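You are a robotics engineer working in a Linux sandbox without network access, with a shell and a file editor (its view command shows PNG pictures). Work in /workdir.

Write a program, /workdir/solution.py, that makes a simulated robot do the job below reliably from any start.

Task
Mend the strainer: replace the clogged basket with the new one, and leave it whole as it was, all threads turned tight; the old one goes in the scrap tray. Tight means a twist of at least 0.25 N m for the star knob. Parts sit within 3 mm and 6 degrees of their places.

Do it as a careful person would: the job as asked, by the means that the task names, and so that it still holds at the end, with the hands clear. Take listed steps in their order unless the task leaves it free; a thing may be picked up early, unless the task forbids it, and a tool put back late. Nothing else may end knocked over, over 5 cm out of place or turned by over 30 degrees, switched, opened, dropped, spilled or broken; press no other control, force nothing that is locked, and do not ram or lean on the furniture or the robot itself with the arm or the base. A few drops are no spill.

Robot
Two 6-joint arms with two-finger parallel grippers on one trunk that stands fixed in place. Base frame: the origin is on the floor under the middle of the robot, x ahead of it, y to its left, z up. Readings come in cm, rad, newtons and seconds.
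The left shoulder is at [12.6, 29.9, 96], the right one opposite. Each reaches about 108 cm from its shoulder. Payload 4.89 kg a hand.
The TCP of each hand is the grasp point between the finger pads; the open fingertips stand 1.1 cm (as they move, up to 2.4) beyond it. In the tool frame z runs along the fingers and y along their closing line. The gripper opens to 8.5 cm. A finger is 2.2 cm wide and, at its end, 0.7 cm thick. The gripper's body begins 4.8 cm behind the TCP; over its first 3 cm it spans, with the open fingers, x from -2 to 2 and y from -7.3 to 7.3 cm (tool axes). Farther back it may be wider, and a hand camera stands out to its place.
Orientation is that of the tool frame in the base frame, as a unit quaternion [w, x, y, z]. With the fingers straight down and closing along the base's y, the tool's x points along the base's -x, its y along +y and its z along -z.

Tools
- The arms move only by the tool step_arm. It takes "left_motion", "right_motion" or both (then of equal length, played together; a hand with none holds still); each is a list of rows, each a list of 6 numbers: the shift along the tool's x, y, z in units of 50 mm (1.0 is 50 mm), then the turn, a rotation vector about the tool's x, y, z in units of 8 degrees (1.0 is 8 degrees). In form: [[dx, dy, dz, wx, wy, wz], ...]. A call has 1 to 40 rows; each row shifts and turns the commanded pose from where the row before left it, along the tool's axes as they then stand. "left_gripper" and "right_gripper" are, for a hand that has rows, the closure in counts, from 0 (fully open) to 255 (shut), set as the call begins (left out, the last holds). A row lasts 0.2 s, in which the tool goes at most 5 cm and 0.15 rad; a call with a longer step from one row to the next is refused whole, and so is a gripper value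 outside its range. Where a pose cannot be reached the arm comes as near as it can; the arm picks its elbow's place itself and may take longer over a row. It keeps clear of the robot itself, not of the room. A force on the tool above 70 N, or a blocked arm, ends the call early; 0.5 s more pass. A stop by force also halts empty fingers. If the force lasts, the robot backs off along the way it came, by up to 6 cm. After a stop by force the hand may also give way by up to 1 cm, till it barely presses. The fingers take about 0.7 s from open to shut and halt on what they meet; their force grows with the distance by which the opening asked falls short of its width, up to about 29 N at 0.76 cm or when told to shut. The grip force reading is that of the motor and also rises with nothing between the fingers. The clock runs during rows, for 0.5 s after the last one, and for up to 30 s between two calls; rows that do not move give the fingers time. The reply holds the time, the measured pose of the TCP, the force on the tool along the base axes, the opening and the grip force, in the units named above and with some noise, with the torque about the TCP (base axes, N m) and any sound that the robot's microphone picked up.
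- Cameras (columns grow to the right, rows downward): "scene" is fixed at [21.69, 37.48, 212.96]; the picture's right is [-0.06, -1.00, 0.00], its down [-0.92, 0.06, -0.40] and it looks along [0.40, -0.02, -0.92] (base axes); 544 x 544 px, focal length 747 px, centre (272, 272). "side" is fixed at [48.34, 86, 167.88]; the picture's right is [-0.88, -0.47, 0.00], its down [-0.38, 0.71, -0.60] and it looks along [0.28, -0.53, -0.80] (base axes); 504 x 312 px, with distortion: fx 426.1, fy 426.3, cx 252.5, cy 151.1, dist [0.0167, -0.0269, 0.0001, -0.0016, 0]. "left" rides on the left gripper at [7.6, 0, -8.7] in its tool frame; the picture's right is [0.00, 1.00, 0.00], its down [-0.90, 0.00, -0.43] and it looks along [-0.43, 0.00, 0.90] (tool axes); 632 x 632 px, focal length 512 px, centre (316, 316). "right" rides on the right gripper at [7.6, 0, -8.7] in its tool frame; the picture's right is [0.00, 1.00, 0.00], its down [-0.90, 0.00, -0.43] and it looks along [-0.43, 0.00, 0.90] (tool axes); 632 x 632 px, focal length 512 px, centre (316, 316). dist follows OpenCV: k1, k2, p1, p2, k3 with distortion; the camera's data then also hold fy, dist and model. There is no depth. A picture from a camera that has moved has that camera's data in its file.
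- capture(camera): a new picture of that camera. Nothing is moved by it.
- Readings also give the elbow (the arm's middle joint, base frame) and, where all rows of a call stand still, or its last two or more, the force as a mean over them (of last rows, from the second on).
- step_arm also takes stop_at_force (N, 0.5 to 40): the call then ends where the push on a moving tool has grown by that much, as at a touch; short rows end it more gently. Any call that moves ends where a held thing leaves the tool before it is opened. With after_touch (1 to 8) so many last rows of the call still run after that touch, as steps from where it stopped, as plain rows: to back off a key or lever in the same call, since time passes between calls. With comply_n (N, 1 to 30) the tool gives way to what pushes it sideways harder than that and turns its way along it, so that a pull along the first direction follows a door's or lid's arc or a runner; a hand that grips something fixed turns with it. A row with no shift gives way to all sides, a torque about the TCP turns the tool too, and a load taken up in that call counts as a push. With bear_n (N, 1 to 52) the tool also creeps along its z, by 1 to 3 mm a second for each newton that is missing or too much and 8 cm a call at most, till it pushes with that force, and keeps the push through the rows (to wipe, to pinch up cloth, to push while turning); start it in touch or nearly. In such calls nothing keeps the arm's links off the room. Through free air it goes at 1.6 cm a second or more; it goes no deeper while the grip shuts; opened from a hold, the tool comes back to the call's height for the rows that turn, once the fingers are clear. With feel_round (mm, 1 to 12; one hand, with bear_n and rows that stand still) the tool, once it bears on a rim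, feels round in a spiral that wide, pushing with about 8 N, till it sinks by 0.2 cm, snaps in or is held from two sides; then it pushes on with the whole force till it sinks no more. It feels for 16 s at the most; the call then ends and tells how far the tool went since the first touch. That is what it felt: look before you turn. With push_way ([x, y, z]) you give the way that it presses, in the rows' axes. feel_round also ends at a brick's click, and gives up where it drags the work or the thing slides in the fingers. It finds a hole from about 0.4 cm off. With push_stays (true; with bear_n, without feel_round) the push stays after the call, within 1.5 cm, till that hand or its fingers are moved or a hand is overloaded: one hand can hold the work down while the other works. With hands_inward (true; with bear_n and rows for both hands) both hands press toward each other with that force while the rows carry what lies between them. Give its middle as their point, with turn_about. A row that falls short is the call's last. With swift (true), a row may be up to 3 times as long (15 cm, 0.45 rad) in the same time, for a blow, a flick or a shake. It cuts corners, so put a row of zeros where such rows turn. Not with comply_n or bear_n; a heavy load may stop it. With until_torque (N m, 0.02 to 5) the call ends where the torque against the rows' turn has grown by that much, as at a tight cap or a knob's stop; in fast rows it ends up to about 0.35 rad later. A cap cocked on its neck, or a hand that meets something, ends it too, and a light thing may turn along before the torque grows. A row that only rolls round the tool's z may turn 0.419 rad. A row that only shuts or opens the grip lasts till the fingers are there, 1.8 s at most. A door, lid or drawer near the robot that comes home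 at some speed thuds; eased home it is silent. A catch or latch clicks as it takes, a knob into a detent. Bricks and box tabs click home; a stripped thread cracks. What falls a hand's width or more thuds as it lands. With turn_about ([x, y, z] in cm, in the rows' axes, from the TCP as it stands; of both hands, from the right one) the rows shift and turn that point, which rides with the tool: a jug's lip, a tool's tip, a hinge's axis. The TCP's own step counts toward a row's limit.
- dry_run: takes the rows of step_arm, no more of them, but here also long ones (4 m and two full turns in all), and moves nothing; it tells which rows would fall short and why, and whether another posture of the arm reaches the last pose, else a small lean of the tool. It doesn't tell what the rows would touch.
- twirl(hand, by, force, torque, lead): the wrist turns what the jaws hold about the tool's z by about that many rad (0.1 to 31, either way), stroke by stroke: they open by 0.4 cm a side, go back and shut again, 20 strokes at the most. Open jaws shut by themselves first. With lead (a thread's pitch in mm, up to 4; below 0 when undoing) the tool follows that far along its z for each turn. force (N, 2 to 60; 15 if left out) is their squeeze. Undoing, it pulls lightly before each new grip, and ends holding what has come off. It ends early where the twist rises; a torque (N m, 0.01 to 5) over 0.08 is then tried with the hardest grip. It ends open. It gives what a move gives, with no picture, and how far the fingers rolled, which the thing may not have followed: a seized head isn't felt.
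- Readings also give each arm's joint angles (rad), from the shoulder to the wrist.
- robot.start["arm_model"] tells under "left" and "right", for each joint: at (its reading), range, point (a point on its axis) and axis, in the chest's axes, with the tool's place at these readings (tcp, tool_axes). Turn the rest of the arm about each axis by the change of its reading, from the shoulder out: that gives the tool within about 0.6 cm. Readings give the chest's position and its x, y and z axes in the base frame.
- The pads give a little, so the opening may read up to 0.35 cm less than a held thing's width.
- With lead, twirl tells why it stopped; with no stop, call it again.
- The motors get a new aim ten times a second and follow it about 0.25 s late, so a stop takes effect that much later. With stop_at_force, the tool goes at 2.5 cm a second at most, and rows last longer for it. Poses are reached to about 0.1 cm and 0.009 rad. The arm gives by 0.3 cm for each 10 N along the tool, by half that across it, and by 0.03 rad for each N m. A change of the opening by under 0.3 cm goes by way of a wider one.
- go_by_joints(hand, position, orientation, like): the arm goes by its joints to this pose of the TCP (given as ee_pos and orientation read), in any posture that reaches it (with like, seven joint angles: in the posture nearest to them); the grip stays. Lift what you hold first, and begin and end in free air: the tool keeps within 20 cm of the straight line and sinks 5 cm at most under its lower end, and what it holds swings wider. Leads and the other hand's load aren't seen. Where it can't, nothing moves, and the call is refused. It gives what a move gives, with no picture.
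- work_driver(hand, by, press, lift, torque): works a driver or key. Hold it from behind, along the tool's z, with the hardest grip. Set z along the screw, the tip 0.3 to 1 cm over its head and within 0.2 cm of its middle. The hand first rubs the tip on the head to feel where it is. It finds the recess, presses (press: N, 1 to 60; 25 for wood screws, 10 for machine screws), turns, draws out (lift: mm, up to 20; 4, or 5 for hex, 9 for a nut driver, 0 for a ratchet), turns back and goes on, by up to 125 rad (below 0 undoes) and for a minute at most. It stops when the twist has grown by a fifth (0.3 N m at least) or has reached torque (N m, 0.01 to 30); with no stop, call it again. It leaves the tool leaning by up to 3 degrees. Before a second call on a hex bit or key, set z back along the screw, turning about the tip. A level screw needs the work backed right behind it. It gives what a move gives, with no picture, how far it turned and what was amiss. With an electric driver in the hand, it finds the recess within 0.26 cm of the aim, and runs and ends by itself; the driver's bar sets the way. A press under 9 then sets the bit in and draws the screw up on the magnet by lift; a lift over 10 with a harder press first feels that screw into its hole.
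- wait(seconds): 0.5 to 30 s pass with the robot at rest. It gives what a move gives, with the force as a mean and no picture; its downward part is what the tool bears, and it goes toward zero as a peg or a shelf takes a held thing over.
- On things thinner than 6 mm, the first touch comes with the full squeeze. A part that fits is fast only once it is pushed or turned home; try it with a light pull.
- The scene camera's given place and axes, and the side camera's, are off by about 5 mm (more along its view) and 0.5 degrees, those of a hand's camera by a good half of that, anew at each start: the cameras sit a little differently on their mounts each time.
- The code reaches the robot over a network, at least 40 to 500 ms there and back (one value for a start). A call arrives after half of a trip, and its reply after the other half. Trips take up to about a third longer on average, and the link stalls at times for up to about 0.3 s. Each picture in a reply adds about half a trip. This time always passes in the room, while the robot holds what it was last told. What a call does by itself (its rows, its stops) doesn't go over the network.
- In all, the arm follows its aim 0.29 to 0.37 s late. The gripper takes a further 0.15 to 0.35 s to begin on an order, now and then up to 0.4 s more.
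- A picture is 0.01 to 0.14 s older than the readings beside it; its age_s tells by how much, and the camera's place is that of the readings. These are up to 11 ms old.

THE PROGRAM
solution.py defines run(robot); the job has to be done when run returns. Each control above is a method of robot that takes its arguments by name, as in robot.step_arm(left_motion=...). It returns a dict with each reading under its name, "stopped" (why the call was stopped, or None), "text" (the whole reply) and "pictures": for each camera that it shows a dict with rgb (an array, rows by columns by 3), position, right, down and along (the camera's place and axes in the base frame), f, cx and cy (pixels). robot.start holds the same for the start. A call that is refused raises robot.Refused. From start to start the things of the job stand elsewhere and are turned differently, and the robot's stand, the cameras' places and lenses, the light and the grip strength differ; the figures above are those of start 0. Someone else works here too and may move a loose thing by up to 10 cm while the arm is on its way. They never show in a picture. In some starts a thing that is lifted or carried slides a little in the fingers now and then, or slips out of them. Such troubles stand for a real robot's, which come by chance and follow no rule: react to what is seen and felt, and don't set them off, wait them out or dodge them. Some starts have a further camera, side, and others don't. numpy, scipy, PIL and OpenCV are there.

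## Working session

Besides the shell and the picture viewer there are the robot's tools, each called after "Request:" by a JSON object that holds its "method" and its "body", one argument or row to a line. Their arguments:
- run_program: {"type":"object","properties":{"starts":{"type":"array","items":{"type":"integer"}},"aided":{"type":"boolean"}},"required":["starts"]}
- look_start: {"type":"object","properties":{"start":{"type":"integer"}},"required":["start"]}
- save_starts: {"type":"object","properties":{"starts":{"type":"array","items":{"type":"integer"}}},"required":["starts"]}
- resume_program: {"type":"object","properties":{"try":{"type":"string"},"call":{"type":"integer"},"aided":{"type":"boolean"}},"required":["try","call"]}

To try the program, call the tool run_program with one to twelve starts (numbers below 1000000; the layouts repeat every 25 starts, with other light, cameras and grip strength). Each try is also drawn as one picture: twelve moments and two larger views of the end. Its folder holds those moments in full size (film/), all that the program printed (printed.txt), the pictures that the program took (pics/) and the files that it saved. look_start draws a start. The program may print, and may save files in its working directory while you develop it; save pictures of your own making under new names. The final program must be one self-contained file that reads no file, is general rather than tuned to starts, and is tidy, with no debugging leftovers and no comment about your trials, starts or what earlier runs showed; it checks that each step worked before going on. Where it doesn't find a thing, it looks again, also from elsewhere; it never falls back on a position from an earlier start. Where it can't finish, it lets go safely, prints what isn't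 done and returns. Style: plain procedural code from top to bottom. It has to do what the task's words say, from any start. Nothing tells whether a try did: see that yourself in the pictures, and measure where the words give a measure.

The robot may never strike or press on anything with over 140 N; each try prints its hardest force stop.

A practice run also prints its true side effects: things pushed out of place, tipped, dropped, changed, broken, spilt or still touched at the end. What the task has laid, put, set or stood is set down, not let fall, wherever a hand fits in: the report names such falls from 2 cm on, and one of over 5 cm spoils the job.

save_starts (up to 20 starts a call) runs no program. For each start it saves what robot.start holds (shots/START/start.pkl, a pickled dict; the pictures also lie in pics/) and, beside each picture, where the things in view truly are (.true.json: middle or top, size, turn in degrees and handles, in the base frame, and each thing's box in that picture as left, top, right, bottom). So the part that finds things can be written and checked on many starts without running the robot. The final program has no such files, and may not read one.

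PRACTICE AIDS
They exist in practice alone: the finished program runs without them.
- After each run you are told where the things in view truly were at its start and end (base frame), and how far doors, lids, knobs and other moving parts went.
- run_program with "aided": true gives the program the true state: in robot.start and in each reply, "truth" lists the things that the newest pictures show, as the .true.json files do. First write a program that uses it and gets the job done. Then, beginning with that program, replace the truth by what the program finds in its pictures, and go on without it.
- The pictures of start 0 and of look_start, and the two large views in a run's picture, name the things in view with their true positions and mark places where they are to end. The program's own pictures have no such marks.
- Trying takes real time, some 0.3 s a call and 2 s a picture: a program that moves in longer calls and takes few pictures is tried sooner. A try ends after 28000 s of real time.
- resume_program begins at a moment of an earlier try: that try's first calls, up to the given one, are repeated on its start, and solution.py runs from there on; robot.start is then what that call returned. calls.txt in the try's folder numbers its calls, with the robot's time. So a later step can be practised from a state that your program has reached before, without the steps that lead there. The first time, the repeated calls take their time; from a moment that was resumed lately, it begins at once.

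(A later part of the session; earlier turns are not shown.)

```bash
cd /workdir; ls; ls runs | tail -20; tail -80 runs/028_start6012/trace.txt; cat runs/028_start6012/printed.txt | tail -30
```

```text
dev
pics
runs
shots
solution.py
start0
026_start4111
026_start4112
026_start4114
026_start4117
026_start4118
026_start4120
026_start4123
027_start4109
028_start6000
028_start6001
028_start6002
028_start6004
028_start6006
028_start6009
028_start6012
028_start6015
028_start6018
028_start6020
028_start6021
028_start6024
  382 near new basket 0.74 [84.76 -22.04 75.34] 0.50 #21
  382 housing 0.78 [0.03 0.04 0.00]
  382 == lid housing
  386 near lid 0.72 [74.49 -15.89 73.92] 0.52 #22
  386 grasp lid [74.45 -15.89 79.79] tilt 0.00 width 3.20 5.20
  390 near lid 0.71 [74.47 -15.89 73.96] 0.39 #23
  393 near lid 0.71 [74.47 -15.91 73.96] 0.30 #24
  403 held lid 0.74 [84.84 -21.98 86.81] 0.14 [0.10 -0.01 5.86] #25
  403 housing 0.69 [-0.01 -0.02 0.00]
  408 held lid 0.75 [84.75 -22.15 83.31] 0.17 [0.13 0.02 5.90] #26
  408 housing 0.75 [-0.01 0.02 0.00]
  411 lined [-0.02 -0.01 0.01]
  416 touch 0.02 [0.02 -0.04 -3.63] (0.00 0.10 -0.60)
  421 near lid 0.73 [84.83 -22.09 79.69] 0.31 #27
  421 housing 0.77 [-0.00 0.02 0.00]
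  421 == knob housing
  425 near knob 0.76 [77.11 -41.03 74.03] 0.21 #28
  425 grasp knob [77.10 -41.02 77.15] tilt 0.00 width 4.35 6.35
  428 near knob 0.73 [77.09 -41.04 74.02] 0.05 #29
  431 near knob 0.68 [77.11 -41.03 73.99] 0.22 #30
  441 slip knob [81.88 -29.31 89.99] 0.01 stopped in row 9 (right hand): the held thing left the tool; the commanded pose is now the measured one
  441 !! it slipped out of the fingers
  449 housing 0.73 [0.06 -0.02 0.00]
  450 housing 0.73 [-0.01 -0.01 0.00]
  452 wide knob ((0.36 [81.56 -23.50 86.33] 121.81)) #31
  467 near knob 0.30 [82.18 -22.66 86.38] 122.26 #32
  476 wide knob ((0.59 [78.21 -21.08 83.46] 111.34) (0.37 [79.55 -23.12 86.95] 132.38)) #33
  502 near knob 0.37 [79.32 -21.11 84.18] 108.74 #34
  504 near knob 0.10 [78.95 -24.34 86.97] 133.25 #35
  507 wide knob ((0.75 [82.17 -47.45 74.64] 52.40) (0.44 [112.15 -35.53 76.37] 93.01)) #36
  512 near knob 0.75 [82.10 -47.44 74.70] 52.52 #37
  512 !! the hand can't get round it
  520 housing 0.73 [-0.00 0.04 0.00]
  524 wide knob ((0.75 [82.19 -47.43 74.62] 52.49) (0.41 [116.18 -41.19 74.91] 56.62)) #38
  528 near knob 0.74 [82.09 -47.43 74.69] 52.47 #39
  528 !! the hand can't get round it
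  537 housing 0.74 [0.00 -0.01 0.00]
  540 wide knob ((0.75 [82.18 -47.43 74.61] 52.42)) #40
  545 near knob 0.73 [82.07 -47.44 74.68] 52.43 #41
  545 !! the hand can't get round it
  554 housing 0.73 [0.01 -0.02 0.00]
  557 wide knob ((0.75 [82.16 -47.45 74.63] 52.42) (0.41 [116.19 -41.26 74.95] 56.82)) #42
  562 near knob 0.73 [82.09 -47.43 74.69] 52.37 #43
  562 !! the hand can't get round it
  571 housing 0.73 [0.00 0.01 0.00]
  574 wide knob ((0.75 [82.19 -47.46 74.64] 52.38)) #44
  578 near knob 0.74 [82.10 -47.44 74.69] 52.44 #45
  578 !! the hand can't get round it
  587 housing 0.74 [0.02 0.01 0.00]
  590 wide knob ((0.76 [82.18 -47.44 74.62] 52.54)) #46
  595 near knob 0.75 [82.08 -47.44 74.68] 52.41 #47
  595 !! the hand can't get round it
  604 housing 0.73 [-0.03 0.01 0.00]
  607 wide knob ((0.76 [82.19 -47.45 74.61] 52.40) (0.38 [118.06 -43.56 75.98] 91.34)) #48
  611 near knob 0.75 [82.12 -47.44 74.66] 52.44 #49
  611 !! the hand can't get round it
  620 housing 0.72 [0.02 -0.00 0.00]
  623 wide knob ((0.74 [82.20 -47.42 74.63] 52.49)) #50
  628 near knob 0.74 [82.07 -47.44 74.68] 52.46 #51
  628 !! the hand can't get round it
  636 housing 0.74 [-0.01 -0.03 0.00]
  640 wide knob ((0.75 [82.19 -47.45 74.62] 52.49) (0.38 [116.46 -41.83 74.79] 53.89)) #52
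  644 near knob 0.74 [82.10 -47.43 74.68] 52.36 #53
  644 !! the hand can't get round it
  653 housing 0.73 [-0.01 0.06 0.00]
  656 wide knob ((0.76 [82.19 -47.46 74.58] 52.45) (0.38 [111.88 -36.51 76.16] 90.90)) #54
  661 near knob 0.74 [82.09 -47.43 74.67] 52.40 #55
  661 !! the hand can't get round it
  670 housing 0.73 [-0.02 -0.03 0.00]
  673 wide knob ((0.75 [82.23 -47.48 74.60] 52.60) (0.39 [118.06 -43.57 76.00] 91.19)) #56
  677 near knob 0.74 [82.12 -47.46 74.69] 52.34 #57
  677 !! the hand can't get round it
  686 housing 0.73 [0.02 -0.02 0.00]
  689 wide knob ((0.75 [82.19 -47.46 74.63] 52.52) (0.38 [118.04 -43.59 76.01] 91.92)) #58
  694 near knob 0.74 [82.12 -47.45 74.69] 52.49 #59
  694 !! the hand can't get round it
  703 housing 0.73 [0.01 0.01 0.00]
  706 wide knob ((0.76 [82.20 -47.45 74.61] 52.43) (0.39 [117.26 -43.51 74.85] 54.77)) #60
  711 near knob 0.72 [82.09 -47.44 74.69] 52.39 #61
  711 !! the hand can't get round it
The knob: it slipped out of the fingers; trying again.
The knob: the hand can't get round it; trying again.
The knob: the hand can't get round it; trying again.
The knob: the hand can't get round it; trying again.
The knob: the hand can't get round it; trying again.
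The knob: the hand can't get round it; trying again.
The knob: the hand can't get round it; trying again.
The knob: the hand can't get round it; trying again.
The knob: the hand can't get round it; trying again.
The knob: the hand can't get round it; trying again.
The knob: the hand can't get round it; trying again.
The knob: the hand can't get round it; trying again.
The knob: the hand can't get round it; trying again.
The knob: the hand can't get round it; trying again.
Stopped: the knob couldn't be brought to the housing. Not done: knob to the housing.
```

```bash
cd /workdir/dev; wc -l part1.py part2.py trace.py; cat part2.py | sed -n 1,420p
```

```text
  437 part1.py
  920 part2.py
   36 trace.py
 1393 total


# ---------------------------------------------------------------- the arm

def tool_axes(yaw, tilt=0):
    """The fingers point down, tilted towards the yaw; they close level and across it."""
    return turn(yaw * UP) @ turn([0, 180 - tilt, 0])


def tool_pose(job):
    reply, hand = job["reply"], job["hand"]
    return np.array(reply[hand + "_ee_pos"]), Rotation.from_quat(np.roll(reply[hand + "_orientation"], -1)).as_matrix()


def opening(job):
    return job["reply"][job["hand"] + "_opening"]


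def shoulder(job, hand=None):
    return np.add(job["reply"]["chest position"], job["robot"].start["arm_model"][hand or job["hand"]]["point"][0])


def heading(job, point):
    """The yaw of the arm's plane when the wrist, which lies 13.3 cm beside that plane, is over the point."""
    base = shoulder(job)
    aside = np.sign(base[1]) * np.arcsin(13.3 / max(apart(point, base), 14))
    return np.degrees(np.arctan2(point[1] - base[1], point[0] - base[0]) + aside)


def wrist_joints(job, pose):
    """The last three joints of the arm, from the tool to the forearm's end."""
    last = backed(pose, 24.2)[0]
    across = turn(heading(job, last) * UP)[:, 1]
    link = np.cross(pose[1][:, 2], across)
    before = last - 10 * link / np.linalg.norm(link)
    return np.array([last, before, before + 13.3 * np.sign(shoulder(job)[1]) * across])


def in_reach(job, pose):
    return 32 < np.linalg.norm(wrist_joints(job, pose)[2] - shoulder(job)) < LONGEST_STRETCH


def drawn_in(job, pose):
    """The pose, brought towards the shoulder until the arm reaches it."""
    inward = -turn(heading(job, pose[0]) * UP)[:, 0]
    nearer = [(pose[0] + distance * inward, pose[1]) for distance in np.arange(0, 25, 0.5)]
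    return next((p for p in nearer if in_reach(job, p)), pose)


def clearance(job, pose, width, heights):
    """How far the fingers, the hand, its camera and the wrist stay above the things on the bench."""
    tip, half = fingertip(width), width / 2
    fingers = np.vstack([lattice((-1.1, 1.1), (half, half + 0.8), [tip]), lattice((-1.3, 1.3), [half + 1.8], [tip - 3]),
                         lattice((-2, 2), (0, half + 3.1), (-4.8, -7.8))])
    body = np.vstack([ring(z * UP, 5.2, 2)[0] for z in (-9, -11, -13, -16, -19)])
    camera = lattice((6.5, 10), (-3, 0, 3), (-11, -7.3))
    points = pose[0] + np.vstack([fingers, fingers * (1, -1, 1), body, camera]) @ pose[1].T
    wrist = (wrist_joints(job, pose)[:, None] + lattice(span(5, 5), span(5, 5), [-6])).reshape(-1, 3)
    points = np.vstack([points, wrist])
    return (points[:, 2] - on_grid(heights, points)).min()


def usable(job, pose, width, heights):
    return in_reach(job, pose) and clearance(job, pose, width, heights) > 0.1


def poses_between(job, start, end, step):
    """Poses along a straight line, with both ends. The yaw goes the way round that the wrist's range allows."""
    yaws, rests = [], []
    for p, R in (start, end):
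        ahead = heading(job, p)
        yaws.append(ahead + (np.degrees(np.arctan2(-R[0, 1], R[1, 1])) - ahead + 180) % 360 - 180)
        rests.append(turn(-yaws[-1] * UP) @ R)
    shift, swing, tip = end[0] - start[0], yaws[1] - yaws[0], turn_vector(rests[1] @ rests[0].T)
    n = 1 + int(max(np.linalg.norm(shift) / step, np.hypot(swing, np.linalg.norm(tip)) / 7))
    return [(start[0] + k * shift, turn((yaws[0] + k * swing) * UP) @ turn(k * tip) @ rests[0])
            for k in np.linspace(0, 1, n + 1)]


def rows_along(poses):
    steps = [compose(inverse(a), b) for a, b in zip(poses, poses[1:])]
    return [[*(shift / 5), *(turn_vector(axes) / 8)] for shift, axes in steps]


def close_to(a, b, distance, angle):
    return np.linalg.norm(a[0] - b[0]) < distance and np.linalg.norm(turn_vector(a[1].T @ b[1])) < angle


def take_reply(job, reply):
    """Notes the readings and tells why the call ended early, if it did. A lost part is a setback."""
    job["reply"] = reply
    stopped = reply["stopped"] or ""
    if "out of reach" in reply["text"] and not stopped:
        trace("short", tool_pose(job)[0], job["aim"][0])
        stopped = "" if close_to(tool_pose(job), job["aim"], 0.4, 1.5) else "the arm doesn't reach"
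        job["aim"] = tool_pose(job)
    if stopped:
        job["aim"] = tool_pose(job)
    if job["held"] and ("left the tool" in stopped or opening(job) < job["width"] - 0.8):
        trace("slip", job["held"], tool_pose(job)[0], opening(job), stopped)
        job["poses"][job["held"]] = compose(tool_pose(job), job["grip"])
        job["held"], job["dropped"] = None, True
        raise RuntimeError("it slipped out of the fingers")
    return stopped


def move(job, *poses, step=3.0, width=None, **options):
    """Moves through the poses and comes to rest. Tells whether a touch, if one is felt for, ended the move."""
    rows, hand = [], job["hand"]
    for pose in poses:
        rows += rows_along(poses_between(job, job["aim"], pose, step)) + [[0.0] * 6] * 2
        job["aim"] = pose
    if width is not None:
        options[hand + "_gripper"] = int(np.interp(width, [0, 4.58, 7.24, 8.5], [255, 120, 40, 0]))
    rows = rows or [[0.0] * 6]
    for first in range(0, len(rows), 40):
        stopped = take_reply(job, job["robot"].step_arm(**{hand + "_motion": rows[first:first + 40]}, **options))
        if "as much as was asked" in stopped:
            return True
        if stopped:
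            raise RuntimeError(stopped)
    return False


def settle(job, pose, tolerance):
    """Works off the play in the joints, until the measured pose is the wanted one."""
    for _ in range(6):
        p, R = tool_pose(job)
        shift, twist = pose[0] - p, turn_vector(pose[1] @ R.T)
        if apart(pose[0], p) < tolerance and abs(shift[2]) < 0.12 and np.linalg.norm(twist) < 0.5:
            return
        job["aim"] = pose[0] - 0.8 * shift, turn(-0.8 * twist) @ pose[1]
        move(job, pose, step=1.0)


def travel_height(job, axes):
    """The height of the TCP at which the hand, or what it holds, passes over everything on the bench."""
    if not job["held"]:
        return job["bench"] + 18
    low = extent(job["held"], compose((np.zeros(3), axes), job["grip"]))[0]
    return job["bench"] + STUD_TOP + 1.1 - min(low, -3)


def travel(job, pose, width=None):
    """Goes to the pose: straight if it is close by, else up, across within the arm's reach, and down."""
    start, way = job["aim"], []
    if apart(start[0], pose[0]) > 2.5 or np.linalg.norm(turn_vector(start[1].T @ pose[1])) > 12:
        height = max(travel_height(job, start[1]), travel_height(job, pose[1]))
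        first, last = (drawn_in(job, raised(end, max(height - end[0][2], 0))) for end in (start, pose))
        detour = [drawn_in(job, p) for p in poses_between(job, first, last, 3.0)[1:-1:2] if not in_reach(job, p)]
        way = [first] * int(start[0][2] < height - 0.3) + detour + [last] * int(pose[0][2] < height - 0.3)
    move(job, *way, pose, step=2.0 if job["held"] else 3.0, width=width)


def go_to_rest(job):
    travel(job, (shoulder(job) + (36, 0, 14), tool_axes(0)))


def use_hand(job, hand):
    job["hand"] = hand
    job["aim"] = tool_pose(job)


def hand_picture(job):
    raw = job["robot"].capture(camera=job["hand"])["pictures"][job["hand"]]
    return add_edges(add_colours(remounted(prepare(raw), job["mount"])), tool_pose(job), opening(job))


def look_at(job, point, distance, swing=0, least_tilt=0, width=None):
    """Points the fingers at the point from so far away, as upright as the arm can, and takes a picture."""
    heights = height_map(job)
    for tilt in range(least_tilt, 65, 5):
        for yaw in heading(job, point) + swing + np.array([0, 25, -25, 50, -50]):
            pose = backed((np.array(point), tool_axes(yaw, tilt)), distance)
            if usable(job, pose, 8.5, heights):
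                travel(job, pose, width)
                return hand_picture(job)
    raise RuntimeError("the hand can't get to look there")


# ---------------------------------------------------------------- the bench

def overview(job, camera):
    return add_colours(prepare(job["robot"].capture(camera=camera)["pictures"][camera]))


def fixed_cameras(job):
    return [camera for camera in ("scene", "side") if camera in job["robot"].start["pictures"]]


def housing_spots(pic, bench):
    """Green patches with bare wood all round; the drawings on the card have none."""
    green = ring_mean(top_view(pic, pic["mask"]["housing"], bench + 2.5), 3.5, 6.5)
    return peaks(green * ring_mean(top_view(pic, pic["mask"]["wood"], bench + 1), 10.5, 13), 0.1, 3)


def map_bench(job, pic, spot):
    """Notes the bench's extent, its bare wood, and the height of the card that stands on it."""
    wood = ndimage.binary_opening(top_view(pic, pic["mask"]["wood"], job["bench"]) > 0.5, iterations=2)
    wood = ndimage.binary_closing(wood, iterations=2)
    labels, _ = ndimage.label(wood)
    wood &= labels == np.bincount(labels.ravel(), (wood & (distances_from(spot) < 18)).ravel()).argmax()
    bench = hull(wood)
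    white = ndimage.binary_closing((top_view(pic, pic["mask"]["card"], job["bench"]) > 0.5) & bench, iterations=4)
    core = hull(largest(room_in(ndimage.binary_fill_holes(white)) > 4))
    card = hull((room_in(~core) < np.where(bench, 5, 16)) & ~wood & core.any()) & ~wood
    job.update(wood=wood, area=bench & ~card, card=card * np.minimum(4 + 2.2 * room_in(~wood), 28))


def tray_in(job, pic):
    """The tray's pose, or None, and whether all of it is in view."""
    views = [job["area"] & (top_view(pic, pic["mask"]["tray"], job["bench"] + z) > 0.5) for z in (0, TRAY[2])]
    views = [ndimage.binary_closing(ndimage.binary_opening(view), iterations=2) for view in views]
    red = np.all([hull(largest(view)) for view in views], 0)
    if red.sum() * CELL ** 2 < 25:
        return None, False
    centre, size, yaw = cv2.minAreaRect(np.float32(GRID[red]))
    whole = abs(max(size) - 2 * TRAY[0]) < 2 and abs(min(size) - 2 * TRAY[1]) < 2
    return (np.array([*centre, job["bench"] + TRAY[3]]), turn((yaw + 90 * (size[1] > size[0])) * UP)), whole


def over_tray(job, points, margin):
    local = (np.asarray(points)[..., :2] - job["tray"][0][:2]) @ job["tray"][1][:2, :2]
    return (abs(local) < np.add(TRAY[:2], margin)).all(-1)


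def height_map(job, without=None):
    """The height of the known things over each cell of the grid."""
    bench = job["bench"]
    heights = bench + job["card"]
    if job["tray"] is not None:
        heights = np.maximum(heights, bench + TRAY[2] * (over_tray(job, GRID, 0.8) & ~over_tray(job, GRID, -1.2)))
        heights = np.maximum(heights, bench + TRAY[3] * over_tray(job, GRID, 0))
    for name, pose in job["poses"].items():
        if name == "housing":
            x, y = np.moveaxis(abs((GRID - pose[0][:2]) @ pose[1][:2, :2]), -1, 0)
            for covered, height in (((x < 6.5) & (y < 5.5), 0.8), ((x < 8) & (y < 2.9), 5.75),
                                    (np.hypot(x, y) < 4.6, 6.3), (np.hypot(x, y) < 1.3, STUD_TOP)):
                heights = np.maximum(heights, bench + height * covered)
        elif name not in (without, job["held"]):
            radius = radius_of(name) + 0.5 + 1.8 * abs(np.sin(np.radians(lean(pose))))
            heights = np.maximum(heights, extent(name, pose)[1] * (distances_from(middle(name, pose)) < radius))
    return heights


def free_spots(job):
    """Roomy spots of bare bench in easy reach and near the housing, best first."""
    free = job["wood"] & (height_map(job) < job["bench"] + 0.1)
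    for spot in job["taken"]:
        free &= distances_from(spot) > 4
    room = room_in(free)
    reach = distances_from(shoulder(job))
    score = 200 + 4 * np.minimum(room, 11) - distances_from(job["poses"]["housing"][0]) - 2 * np.maximum(reach - 76, 0)
    return [np.array([*spot, job["bench"]]) for spot in peaks(score * (room > 6) * (reach > 50) * (reach < 86), 0, 12)]


def stray_spots(job, pic, name):
    """Where a fixed camera shows something that isn't bare bench or a known thing, the most likely spot first."""
    first = job["overviews"].setdefault(tuple(pic["position"]), pic)
    odd = top_view(pic, ~pic["mask"]["wood"] | (abs(pic["light"] - first["light"]) > 0.3), job["bench"]) > 0.5
    heights = height_map(job, name) - job["bench"]
    slant = (pic["position"][:2] - GRID) / (pic["position"][2] - job["bench"])
    hidden = np.any([on_grid(heights, GRID + z * slant) > z + 0.1 for z in range(14)], 0)
    odd &= room_in(job["area"] & ~hidden) > 1.5
    score = ring_mean(odd, 0, 2.6) * (1 - ring_mean(odd, 5.5, 7.5))
    if name in job["poses"]:
        score *= 0.5 + 0.5 * np.exp(-distances_from(job["poses"][name][0]) / 20)
    height = PART[name]["grips"][0]["hold"]
    return [np.array([*(spot + height * on_grid(slant, spot)), job["bench"]]) for spot in peaks(score, 0.15, 4)]


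def sweep_spots(job, near):
    """Spots from which the hand's camera covers the bench in reach, nearest first."""
    spots = lattice(np.arange(40, 120, 14), np.arange(-90, 100, 14), [job["bench"]])
    spots = [spot for spot in spots[on_grid(job["area"], spots)] if 40 < apart(spot, shoulder(job)) < 105]
    return sorted(spots, key=lambda spot: apart(spot, near))


# ---------------------------------------------------------------- finding things

def seat(job, name):
    return raised(job["poses"]["housing"], PART[name]["seat"])


def assembled(job, pose):
    job["bench"] = pose[0][2]
    job["poses"] = {"housing": pose}
    job["poses"].update({name: seat(job, name) for name in ("old basket", "lid", "knob")})


def measure_housing(job, spot):
    """Finds the housing near the spot and views it from five sides, which also calibrates the hand's camera."""
    pic = look_at(job, [*spot, job["bench"] + 13], 14)
    foot = np.array([*spot, job["bench"]])
    guesses = [(foot + height * UP, turn(yaw * UP)) for yaw in range(0, 180, 6) for height in span(2, 2)]
    cover = {name: (foot + PART[name]["seat"] * UP, LEVEL) for name in ("lid", "knob")}
    quality, pose = fit(pic, "housing", guesses, level_shifts(4.5, 0.3), (1, 1, 1.5, 0, 0, 0, 4), cover, count=6)
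    if quality < GOOD_FIT - 0.1:
        return False
    assembled(job, pose)
    pics, seen = [], []
    for swing, tilt, distance in ((None, 0, 0), (80, 0, 9), (0, 30, 9), (-80, 0, 9), (0, 0, 7)):
        if swing is not None:
            pic = look_at(job, pose[0] + 13 * UP, distance, swing, tilt)
        guesses = [raised(pose, height) for height in span(0.8, 0.4)]
        quality, shown = fit(pic, "housing", guesses, level_shifts(1.6, 0.13), (0.5,) * 3 + (1, 1, 1, 0), job["poses"])
        if quality > GOOD_FIT:
            pics.append(pic)
            seen.append(shown)
    if len(pics) < 4:
        return False
    spread = (1, 1, 1, 0, 0, 0, 3) + (0.4,) * 3 + (0.5,) * 3
    quality, pose, mount = refine(pics, "housing", pose, spread, job["poses"], seen=seen)
    trace("calib", len(pics), quality, pose[0], mount)
    if quality < GOOD_FIT:
        return False
    job["mount"] = job["mount"] + mount
    assembled(job, pose)
    return True


def survey(job):
    """Clears the cameras' view, maps the bench, chooses the arm nearer to the housing and measures the housing."""
    for hand in ("left", "right"):
        use_hand(job, hand)
        go_to_rest(job)
    for camera in fixed_cameras(job) * 2:
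        pic = overview(job, camera)
        for spot in housing_spots(pic, job["bench"]):
            use_hand(job, min(("left", "right"), key=lambda hand: apart(spot, shoulder(job, hand))))
            map_bench(job, pic, spot)
            if measure_housing(job, spot):
                job["tray"], _ = tray_in(job, pic)
                job["overviews"][tuple(pic["position"])] = pic
                for stray in stray_spots(job, pic, "new basket")[:1]:
                    job["poses"]["new basket"] = stray, LEVEL
                return
            go_to_rest(job)
    raise LookupError("the housing wasn't found")


def places_to_look(job, name, near):
    """Where it was last; what the fixed cameras show; the last place from two more sides; all over the bench."""
    last = [] if near is None else [np.array([near[0], near[1], job["bench"]])]
    yield from ((spot, 0) for spot in last)
    for camera in fixed_cameras(job):
        go_to_rest(job)
        pic = overview(job, camera)
        if name != "tray":
            yield from ((spot, 0) for spot in stray_spots(job, pic, name))
            continue
        tray, _ = tray_in(job, pic)
        if tray is not None:
            yield tray[0], 0
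    yield from ((spot, swing) for spot in last for swing in (80, -80))
    if job["tray"] is not None:
        yield job["tray"][0], 0
    yield from ((spot, 0) for spot in sweep_spots(job, job["poses"]["housing"][0] if near is None else near))


def look_widely(job, spot, swing):
    """A picture from high up, with the spot well clear of its edge."""
    return look_at(job, spot - 5 * turn((heading(job, spot) + swing) * UP)[:, 0], 26, swing, width=8.5)


def find_tray(job):
    for spot, swing in places_to_look(job, "tray", job["tray"] and job["tray"][0]):
        for _ in range(3):
            try:
                tray, whole = tray_in(job, look_widely(job, spot, swing))
            except RuntimeError:
                break
            if tray is None:
                break
            job["tray"], spot = tray, tray[0]
            if whole:
                return
    raise LookupError("the scrap tray wasn't found")


def follow_housing(job, pic, reach, swing=0):
    """The housing stands loose: notes where the picture shows it, and tells whether it does."""
    old = job["poses"]["housing"]
    guesses = [(old[0], turn(yaw * UP) @ old[1]) for yaw in span(swing, 6)]
    shifts = level_shifts(reach, 0.1 if reach < 2 else 0.25)
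    quality, new = fit(pic, "housing", guesses, shifts, (0.3, 0.3, 0, 0, 0, 0, 3), job["poses"])
    trace("housing", quality, new[0] - old[0])
    if quality > GOOD_FIT:
        inside = [name for name, pose in job["poses"].items() if on_stud(job, pose) and name != job["held"]]
        for name in inside:
            job["poses"][name] = compose(new, compose(inverse(old), job["poses"][name]))
        job["poses"]["housing"] = new
    return quality > GOOD_FIT


def find_housing(job):
    for swing in (0, 80, -80):
        pic = look_widely(job, job["poses"]["housing"][0], swing)
        if follow_housing(job, pic, 1) or follow_housing(job, pic, 12, 42):
            return
    raise LookupError("the housing is no longer to be seen")


def on_stud(job, pose):
    return apart(pose[0], job["poses"]["housing"][0]) < 1.5 and lean(pose) < 35


def recognise(job, pic, name, guess):
    """The part's pose if the picture shows it near the guess, else None."""
    on_bench = abs(extent(name, guess)[0] - job["bench"]) < 0.2
    quality, pose = fit_near(pic, name, guess, *((3.5, [0]) if on_bench else (1.2, span(0.8, 0.4))), job["poses"])
    trace("near", name, quality, pose[0], lean(pose), pic=pic, show=(name, pose))
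    if quality < GOOD_FIT:
        return None
    if on_stud(job, pose):
        follow_housing(job, pic, 1)
    job["poses"][name] = pose
    return pose
```

```bash
cd /workdir/dev; cat part2.py | sed -n 420,920p
```

```text
def look_closely(job, name, guess):
    """From the side, a basket looks the same either way round, so a lying one is viewed from one of its ends."""
    top, axis = np.array([*middle(name, guess)[:2], extent(name, guess)[1]]), guess[1][:, 2]
    if "basket" not in name or abs(lean(guess) - 90) > 30:
        return recognise(job, look_at(job, top, 9, width=7.2), name, guess)
    swing = (np.degrees(np.arctan2(axis[1], axis[0])) - heading(job, top) + 90) % 180 - 90
    pic = look_at(job, top, 9, swing, 20, width=7.2)
    flipped = 2 * middle(name, guess) - guess[0], guess[1] @ turn([0, 180, 0])
    fits = [fit_near(pic, name, pose, 1.5, span(0.4, 0.4), job["poses"]) for pose in (guess, flipped)]
    trace("ends", [q for q, _ in fits])
    return recognise(job, pic, name, max(fits, key=lambda f: f[0])[1])


def neighbours(job, name, spot, gap):
    """The other loose parts that come within that gap of the spot."""
    return [other for other, pose in job["poses"].items() if other != name and not on_stud(job, pose)
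            and apart(spot, middle(other, pose)) < radius_of(other) + gap]


def patches(job, pic, name):
    """The middles of patches that have the part's colour and aren't another loose part."""
    behind = GRID + (GRID - pic["position"][:2]) * 2.5 / (pic["position"][2] - job["bench"] - 2.5)
    plan = top_view(pic, pic["mask"][name] * pic["clear"], job["bench"] + 2.5)
    plan *= on_grid(room_in(job["area"]) > 1.5, behind)
    score = (ring_mean(plan, 0, 2.2) + ring_mean(plan, 0, 4) - 1.5 * ring_mean(plan, 5.5, 6.5)) * job["area"]
    spots = [spot for spot in peaks(score, 0.35, 6, 4.5) if not neighbours(job, name, spot, 0)]
    return [np.array([*spot, job["bench"] + 2.5]) for spot in spots[:3]]


def possible(job, name, pose):
    """Whether the part can lie like this, without being sunk into the bench, the housing or another part."""
    centre = middle(name, pose)
    if extent(name, pose)[0] < job["bench"] - 1 or neighbours(job, name, centre, 0):
        return False
    over_housing = apart(centre, job["poses"]["housing"][0]) < radius_of("housing")
    return on_stud(job, pose) or not over_housing or centre[2] > on_grid(height_map(job, name), centre)


def candidates(job, pic, name):
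    """Fits of the part to the picture: on the stud, resting on the bench, or propped on something."""
    poses = job["poses"]
    yield fit_near(pic, name, seat(job, name), 1.2, np.arange(0, 1.3 if name == "knob" else 3.5, 0.4), poses)
    spots = patches(job, pic, name)
    for spot in spots:
        guesses = [resting(name, axes, spot - 2.5 * UP) for axes in attitudes(PART[name]["rests"], 12)]
        yield fit_around(pic, name, guesses, poses)
    for spot in spots:
        ray = (pic["position"] - spot) / (pic["position"][2] - spot[2])
        for height in (0.5, 3.5, 6.5, 9.5):
            centre = spot + height * ray
            if apart(centre, poses["housing"][0]) < 7 or height < 4:
                guesses = [(centre - middle(name, (0 * UP, axes)), axes) for axes in attitudes(range(0, 181, 15), 15)]
                yield fit_around(pic, name, guesses, poses)


def sightings(job, pic, name):
    """The two likeliest poses at which the picture may show the part."""
    found = []
    for quality, pose in candidates(job, pic, name):
        if quality > GOOD_FIT - 0.08 and possible(job, name, pose):
            found.append((quality, pose))
            if quality > GOOD_FIT + 0.13:
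                break
    found.sort(key=lambda f: -f[0])
    trace("wide", name, [(q, p[0], lean(p)) for q, p in found[:2]], pic=pic, show=(name, found[0][1]) if found else None)
    return [pose for _, pose in found[:2]]


def find(job, name, disturbed):
    """The part's pose, as seen from close by."""
    last = job["poses"].get(name)
    if last is not None and not disturbed:
        try:
            pose = look_closely(job, name, last)
            if pose is not None:
                return pose
        except RuntimeError:
            pass
    if last is not None and apart(last[0], job["poses"]["housing"][0]) < 12:
        find_housing(job)
    job["poses"].pop(name, None)
    for spot, swing in places_to_look(job, name, last and middle(name, last)):
        try:
            for guess in sightings(job, look_widely(job, spot, swing), name):
                pose = look_closely(job, name, guess)
                if pose is not None:
                    return pose
        except RuntimeError:
            continue
    raise LookupError(f"the {name} wasn't found")


# ---------------------------------------------------------------- taking and setting down

def endwise(grip):
    return abs(grip[1][1, 2]) > 0.7


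def righting_tilt(grip):
    """The tilt of the tool at which a part held like this stands upright."""
    return 120.0 if endwise(grip) else np.degrees(np.arctan2(-grip[1][0, 2], -grip[1][2, 2]))


def holding_pose(name, grip, spot, yaw, rest=0):
    """The tool's pose at which the held part rests on the spot, with its axis at that lean."""
    axes = tool_axes(yaw, 0 if endwise(grip) else (righting_tilt(grip) + rest + 180) % 360 - 180)
    if rest == 0 and not endwise(grip):
        axes = turn(np.degrees(np.cross(axes @ grip[1][:, 2], UP))) @ axes
    return resting(name, axes @ grip[1], spot)[0] - axes @ grip[0], axes


def serves(job, name, grip, width, goal, heights):
    """Whether a part held like this can be brought to its goal without a change of grip."""
    if goal in ("bench", "side"):
        return True
    tilt = righting_tilt(grip)
    rest = -90 * np.sign(tilt) if goal == "tray" and abs(tilt) > 45 else 0
    if abs(tilt + rest) > (45 if goal == "tray" else 5 if name == "knob" else 26):
        return False
    spot = job["tray"][0] if goal == "tray" else seat(job, name)[0]
    pose = holding_pose(name, grip, spot, heading(job, spot), rest)
    lifted = raised(pose, job["bench"] + STUD_TOP + 1.1 - spot[2] if goal == "housing" else 5)
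    reached = in_reach(job, lifted) and in_reach(job, pose)
    return name == "knob" or (reached and clearance(job, pose, width, heights) > 0)


def deepest_grasp(job, name, pose, site, axes, gap, heights):
    """The tool's pose with the fingers as far round the site as there is room, and how far that is; or None."""
    width, tip = site["width"], fingertip(site["width"])
    stops = [(width / 2 + 0.6, site["stop"])] if "stop" in site else []
    rings = [ring(z * UP, r, 0.2)[0] for r, z in OUTLINE[name] + stops]
    hold = pose[0] + site["hold"] * pose[1][:, 2]
    x, y, z = ((pose[0] + np.vstack(rings) @ pose[1].T - hold) @ axes).T
    beside = (abs(x) < 1.15) & (abs(y) > width / 2 + 0.25)
    depth = min(tip, z[beside].min(initial=9) - 0.15, z[abs(x) < 2.2].min() + tip + 4.4)
    for _ in range(2):
        grasp = backed((hold, axes), tip - depth)
        room = min(clearance(job, grasp, w, heights) for w in (width, min(width + gap, 8.5)))
        if room > 0.2:
            return (grasp, depth) if depth > 0.1 else None
        depth -= (0.26 - room) / -axes[2, 2]
    return None


def grasp_attitudes(job, name, pose, site):
    """The yaws and tilts of the tool at which its pads meet the site squarely."""
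    ahead, axis = heading(job, pose[0]), pose[1][:, 2]
    along = np.degrees(np.arctan2(axis[1], axis[0])) + np.array([0, 180])
    if "endwise" in site:
        yaws = along + 90 if abs(lean(pose) - 90) < 15 else []
    else:
        yaws = ahead + span(105, 15) if lean(pose) < 20 or lean(pose) > 170 else along
    swings = [(yaw - ahead + 180) % 360 - 180 for yaw in yaws]
    tilts = [0] if name == "knob" and on_stud(job, pose) else span(55, 5)
    return [(swing, tilt) for swing in swings if abs(swing) < 150 for tilt in tilts]


def choose_grasp(job, name, pose, goal):
    """The tool's pose, the part's width and the opening for a grasp as nearly along the part's axis as can be."""
    heights, ahead = height_map(job, name), heading(job, pose[0])
    rise = job["bench"] + STUD_TOP + 1.1 - pose[0][2] if on_stud(job, pose) else 0
    sites = PART[name]["grips"][:1 if on_stud(job, pose) else None]
    for gap in (2.0, 0.8):
        options = []
        for rank, site in enumerate(sites):
            for swing, tilt in grasp_attitudes(job, name, pose, site):
                axes = tool_axes(ahead + swing, tilt)
                if 3 < lean(pose) < 20:
                    axes = turn(np.degrees(np.cross(UP, pose[1][:, 2]))) @ axes
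                found = deepest_grasp(job, name, pose, site, axes, gap, heights)
                if found is None:
                    continue
                grasp, depth = found
                reached = all(in_reach(job, p) for p in (grasp, backed(grasp, 4.5), raised(grasp, rise)))
                if not reached and not (name == "knob" and on_stud(job, pose)):
                    continue
                corners = grasp[0] + lattice((-1, 1), (-1, 1), [0])
                aside = min(clearance(job, (corner, axes), 8.5, heights) for corner in corners)
                grip = compose(inverse(grasp), pose)
                skew = abs(righting_tilt(grip))
                cost = skew * (1 + 0.25 * max(0, 1 - depth)) + 0.3 * abs(tilt) + 0.1 * abs(swing) + 15 * (aside < -0.1)
                cost += 2 * rank + 60 * (not serves(job, name, grip, site["width"], goal, heights))
                cost += 25 * sum(close_to(grasp, earlier, 1.5, 18) for earlier in job["tried"])
                options.append((cost, grasp, site["width"]))
        if options:
            _, grasp, width = min(options, key=lambda option: option[0])
            return grasp, width, min(width + gap, 8.5)
    raise RuntimeError("the hand can't get round it")


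def reach_round(job, name, pose, goal):
    """Brings the open fingers round the part, looking on the way that it stays where it was."""
    grasp, job["width"], width = choose_grasp(job, name, pose, goal)
    job["tried"].append(grasp)
    trace("grasp", name, grasp[0], "tilt", angle_between(grasp[1][:, 2], -UP), "width", job["width"], width)
    for distance in (4.5, 0):
        if distance:
            travel(job, drawn_in(job, backed(grasp, distance)), width)
        elif move(job, grasp, step=0.5, stop_at_force=8):
            raise RuntimeError("the fingers met something")
        seen = recognise(job, hand_picture(job), name, pose) or (None if distance else pose)
        if seen is None or np.linalg.norm(middle(name, seen) - middle(name, pose)) > 0.5:
            raise RuntimeError("it has moved")
        grasp, pose = (grasp[0] + middle(name, seen) - middle(name, pose), grasp[1]), seen
    move(job, grasp)
    settle(job, grasp, 0.1)
    return pose


def note_grip(job, name, pose):
    if abs(opening(job) - job["width"]) > 0.45:
        raise RuntimeError("the fingers didn't close on it")
    job["held"], job["grip"] = name, compose(inverse(tool_pose(job)), pose)
    job["grip"][0][1] -= middle(name, job["grip"])[1]


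def lift(job):
    """Lifts the held part, gently while it is on the stud, and sees how it sits in the fingers."""
    start = job["aim"]
    top = raised(start, max(travel_height(job, start[1]) - start[0][2], 1))
    if apart(compose(start, job["grip"])[0], job["poses"]["housing"][0]) < 6:
        if move(job, top, step=0.5, stop_at_force=25):
            raise RuntimeError("it sticks on the stud")
    else:
        move(job, raised(start, 1.5), drawn_in(job, top), step=1.5)


def measure_grip(job):
    """Sees how the part sits in the fingers; returns the picture, or None if that can't be made out."""
    name, tool, pic = job["held"], tool_pose(job), hand_picture(job)
    quality, pose = fit_held(pic, name, tool, job["grip"], job["poses"])
    trace("held", name, quality, pose[0], lean(pose), compose(inverse(tool), pose)[0], pic=pic, show=(name, pose))
    if quality < GOOD_FIT:
        return None
    job["grip"], job["poses"][name] = compose(inverse(tool), pose), pose
    return pic


def release(job):
    name, job["held"] = job["held"], None
    job["poses"][name] = compose(tool_pose(job), job["grip"])
    move(job, width=min(job["width"] + 2, 8.5))
    move(job, drawn_in(job, backed(job["aim"], 6)), step=1.5)


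def height_over(job, spot):
    return extent(job["held"], compose(tool_pose(job), job["grip"]))[0] - spot[2]


def choose_setting(job, spots):
    """The spot, yaw and lean for setting the held part down, as upright as this grip allows."""
    name, grip, heights = job["held"], job["grip"], height_map(job)
    leans = PART[name]["rests"] + PART[name]["tips_up"]
    for rest in sorted(set(leans) | {-rest for rest in leans}, key=abs):
        swings = (0, 30, -30, 60, -60, 90, -90, 130, -130) if abs(rest) < 54 else (90, -90, 60, -60, 30, -30, 0)
        for spot in spots:
            for swing in swings:
                yaw = heading(job, spot) + swing
                pose = holding_pose(name, grip, spot, yaw, rest)
                if angle_between(pose[1][:, 2], -UP) < 62 and usable(job, pose, min(job["width"] + 2, 8.5), heights):
                    if in_reach(job, raised(pose, 5)):
                        return spot, yaw, rest
    raise RuntimeError("there is no place in reach to set it down")


def set_down(job, goal):
    """Sets the held part on the bench or in the tray, and lets go once it touches."""
    name = job["held"]
    for _ in range(4):
        spot, yaw, rest = choose_setting(job, [job["tray"][0]] if goal == "tray" else free_spots(job))
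        pose = holding_pose(name, job["grip"], spot, yaw, rest)
        trace("set", name, spot, "rest", rest, "tilt", angle_between(pose[1][:, 2], -UP))
        travel(job, drawn_in(job, raised(pose, 9)))
        pic = measure_grip(job)
        if goal == "tray" and pic is not None:
            tray, _ = tray_in(job, pic)
            if tray is None:
                raise RuntimeError("the tray is gone")
            if not over_tray(job, tray[0], -4):
                job["tray"] = tray
                continue
        pose = holding_pose(name, job["grip"], spot, yaw, rest)
        move(job, raised(pose, 4.5), step=1.5)
        if not move(job, raised(pose, 0.8), step=0.5, stop_at_force=5):
            move(job, raised(pose, -1.0), step=0.2, stop_at_force=4)
        trace("down", height_over(job, spot))
        if height_over(job, spot) < 1.2:
            release(job)
            if abs(rest) in PART[name]["tips_up"]:
                job["poses"][name] = spot, LEVEL
            return
        job["taken"].append(spot)
        move(job, drawn_in(job, raised(job["aim"], 5)))
    raise RuntimeError("something is in the way of setting it down")


def line_up(job, height):
    """Brings the held part onto the stud's axis at that height over the bench, as one picture shows both."""
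    name, pic = job["held"], measure_grip(job)
    if pic is None:
        raise RuntimeError("it can't be seen how it sits in the fingers")
    if not follow_housing(job, pic, 1):
        raise RuntimeError("the housing isn't to be seen below it")
    axis = job["poses"]["housing"][0]
    if abs(righting_tilt(job["grip"])) > (8 if name == "knob" else 32):
        raise RuntimeError("it has swung in the fingers")
    pose = holding_pose(name, job["grip"], axis + height * UP, heading(job, axis))
    move(job, pose, step=0.5)
    return pose


def push(job, rows, **options):
    take_reply(job, job["robot"].step_arm(**{job["hand"] + "_motion": rows}, **options))
    job["aim"] = tool_pose(job)


def thread_holds(job):
    """Whether the held knob stays on the stud under a light pull."""
    if height_over(job, job["bench"] * UP) < STUD_TOP - 0.7:
        return True
    resists = move(job, raised(job["aim"], 0.9), step=0.1, stop_at_force=8)
    trace("pulled", resists, height_over(job, job["bench"] * UP))
    return resists and height_over(job, job["bench"] * UP) < STUD_TOP - 0.1


def start_thread(job):
    """Presses the knob on the stud through part of a turn, and tells whether the thread has taken it."""
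    foot, axes = job["grip"]
    push(job, [[0.0] * 6] * 4 + [[0, 0, 0, *(-0.95 * axes[:, 2])]] * 17, bear_n=5, turn_about=foot.tolist())
    trace("started", tool_pose(job)[0], job["reply"][job["hand"] + "_force"])
    return thread_holds(job)


def slip_on(job):
    """Lowers the held part over the stud to its seat; the knob, until its thread holds."""
    name, site = job["held"], job["poses"]["housing"][0]
    home = STUD_TOP - 0.35 if name == "knob" else PART[name]["seat"]
    travel(job, holding_pose(name, job["grip"], site + (STUD_TOP + 1.1) * UP, heading(job, site)))
    height = STUD_TOP + 0.8
    if name != "knob":
        settle(job, line_up(job, height), 0.1)
        height = STUD_TOP - LID_ROOF + 0.6 if name == "lid" else home + 1.5
        if move(job, raised(job["aim"], height - STUD_TOP - 0.8), step=0.5, stop_at_force=5):
            move(job, raised(job["aim"], 0.8), step=0.5)
            height = height_over(job, site)
    for attempt in range(4):
        pose = line_up(job, height)
        settle(job, pose, 0.05)
        trace("lined", tool_pose(job)[0] - pose[0])
        move(job, raised(pose, home - 0.6 - height), step=0.2, stop_at_force=5)
        trace("touch", height_over(job, site) - home, tool_pose(job)[0] - pose[0], job["reply"][job["hand"] + "_force"])
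        if height_over(job, site) > home + 0.2 and attempt:
            push(job, [[0.0] * 6], bear_n=8, feel_round=3, push_way=(job["aim"][1].T @ -UP).tolist())
            trace("felt", height_over(job, site) - home, job["reply"]["text"][-200:])
        if start_thread(job) if name == "knob" else height_over(job, site) < home + 0.2:
            return
        height = STUD_TOP + 0.8 if name == "knob" else height_over(job, site) + 0.7
        move(job, raised(job["aim"], height - height_over(job, site)), step=0.3, stop_at_force=20)
    raise RuntimeError("it doesn't go down to its seat")


def twirl(job, **options):
    job["reply"] = job["robot"].twirl(hand=job["hand"], **options)
    job["aim"] = tool_pose(job)
    trace("twirl", job["aim"][0], job["reply"]["stopped"], job["reply"]["text"].split("\n")[-2:])
    return job["reply"]["stopped"] or ""


def unscrew(job):
    """Turns the knob, which the fingers are round, off its thread and holds it."""
    job["held"], job["tight"], options = None, False, dict(force=30)
    for _ in range(6):
        stopped = twirl(job, by=-31, lead=-PITCH, **options)
        if "come off" in stopped:
            return note_grip(job, "knob", (tool_pose(job)[0] - 3.4 * UP, LEVEL))
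        if stopped:
            options = dict(force=60, torque=1.5)
    raise RuntimeError("it hasn't come off its thread")


def tighten(job):
    """Turns the knob, which the fingers are round, down its thread until the twist has risen."""
    job["held"], job["poses"]["knob"] = None, seat(job, "knob")
    for _ in range(6):
        stopped = twirl(job, by=31, lead=PITCH, force=20, torque=TIGHT)
        if stopped:
            job["tight"] = "torque asked" in stopped
            break
        if recognise(job, hand_picture(job), "knob", seat(job, "knob")) is None:
            break
        pose = job["poses"]["knob"][0] + 3.2 * UP, job["aim"][1]
        move(job, pose, step=0.3)
    move(job, raised(job["aim"], 4), step=1.5)


def free_hand(job):
    """After a setback: sets down what is held, opens the hand and lifts it clear."""
    for _ in range(3):
        try:
            if job["held"]:
                lift(job)
                set_down(job, "bench")
                return
            take_reply(job, job["robot"].wait(seconds=1.5))
            move(job, width=max(opening(job), 7.2))
            move(job, drawn_in(job, backed(job["aim"], 5)), step=1.0)
            return
        except RuntimeError as trouble:
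            print(f"While freeing the hand: {trouble}.")
    if job["held"]:
        move(job, raised(job["aim"], -height_over(job, job["bench"] * UP) - 1), step=0.5, stop_at_force=5)
        release(job)


# ---------------------------------------------------------------- the job

def crowding(job, name):
    """The parts on the bench that lie close beside this one."""
    near = neighbours(job, name, middle(name, job["poses"][name]), radius_of(name) + 4.5)
    return [other for other in near if job["tray"] is None or not over_tray(job, job["poses"][other][0], 0)]


def in_place(job, name, pose, goal):
    site = job["poses"]["housing"][0]
    if goal == "side":
        return not crowding(job, name)
    if goal == "bench":
        in_tray = job["tray"] is not None and over_tray(job, middle(name, pose), 2)
        return apart(middle(name, pose), site) > 10 and not in_tray
    if goal == "tray":
        return over_tray(job, middle(name, pose), -2) and extent(name, pose)[0] < job["bench"] + 1.2
    off = pose[0] - seat(job, name)[0]
    return apart(pose[0], site) < 0.22 and abs(off[2]) < 0.25 and lean(pose) < 3.5 and (name != "knob" or job["tight"])


def bring(job, name, goal):
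    """Brings a part to the bench, the side, the tray or its seat in the housing; returns once it is seen there."""
    setback, job["tried"] = False, []
    for _ in range(14):
        try:
            if goal == "tray":
                find_tray(job)
            if goal == "housing" and setback:
                find_housing(job)
            pose = find(job, name, setback)
            fallen, job["dropped"], setback = job["dropped"], False, False
            if in_place(job, name, pose, goal) and (goal == "bench" or not fallen):
                return
            pose = reach_round(job, name, pose, goal)
            move(job, width=0)
            note_grip(job, name, pose)
            if name == "knob" and on_stud(job, pose) and thread_holds(job):
                if goal == "housing" and not job["tight"]:
                    tighten(job)
                    continue
                unscrew(job)
            lift(job)
            if not serves(job, name, job["grip"], job["width"], goal, height_map(job)):
                set_down(job, "bench")
            elif goal != "housing":
                set_down(job, goal)
            else:
                slip_on(job)
                if name == "knob":
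                    tighten(job)
                else:
                    release(job)
        except (RuntimeError, job["robot"].Refused) as trouble:
            print(f"The {name}: {trouble}; trying again.")
            trace("!!", trouble)
            setback = True
            free_hand(job)
            if "get round" in str(trouble) and goal != "side":
                for other in crowding(job, name):
                    bring(job, other, "side")
    raise LookupError(f"the {name} couldn't be brought to the {goal}")


def run(robot):
    job = dict(robot=robot, reply=robot.start, bench=BENCH_GUESS, mount=np.zeros(6), poses={}, tray=None,
               held=None, tight=False, dropped=False, taken=[], tried=[], overviews={})
    steps = list(STEPS)
    job, steps = trace_start(job, steps)
    try:
        survey(job)
        while steps:
            trace("==", *steps[0])
            bring(job, *steps[0])
            steps.pop(0)
        bring(job, "old basket", "tray")
        print("The strainer is mended, and the old basket is still in the tray.")
    except Exception as trouble:
        undone = ", ".join(f"{name} to the {goal}" for name, goal in steps) or "the last check of the tray"
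        print(f"Stopped: {trouble}. Not done: {undone}.")
    try:
        if steps or job["held"]:
            free_hand(job)
        go_to_rest(job)
    except (RuntimeError, robot.Refused) as trouble:
        print(f"The arm hasn't reached its rest: {trouble}.")
```

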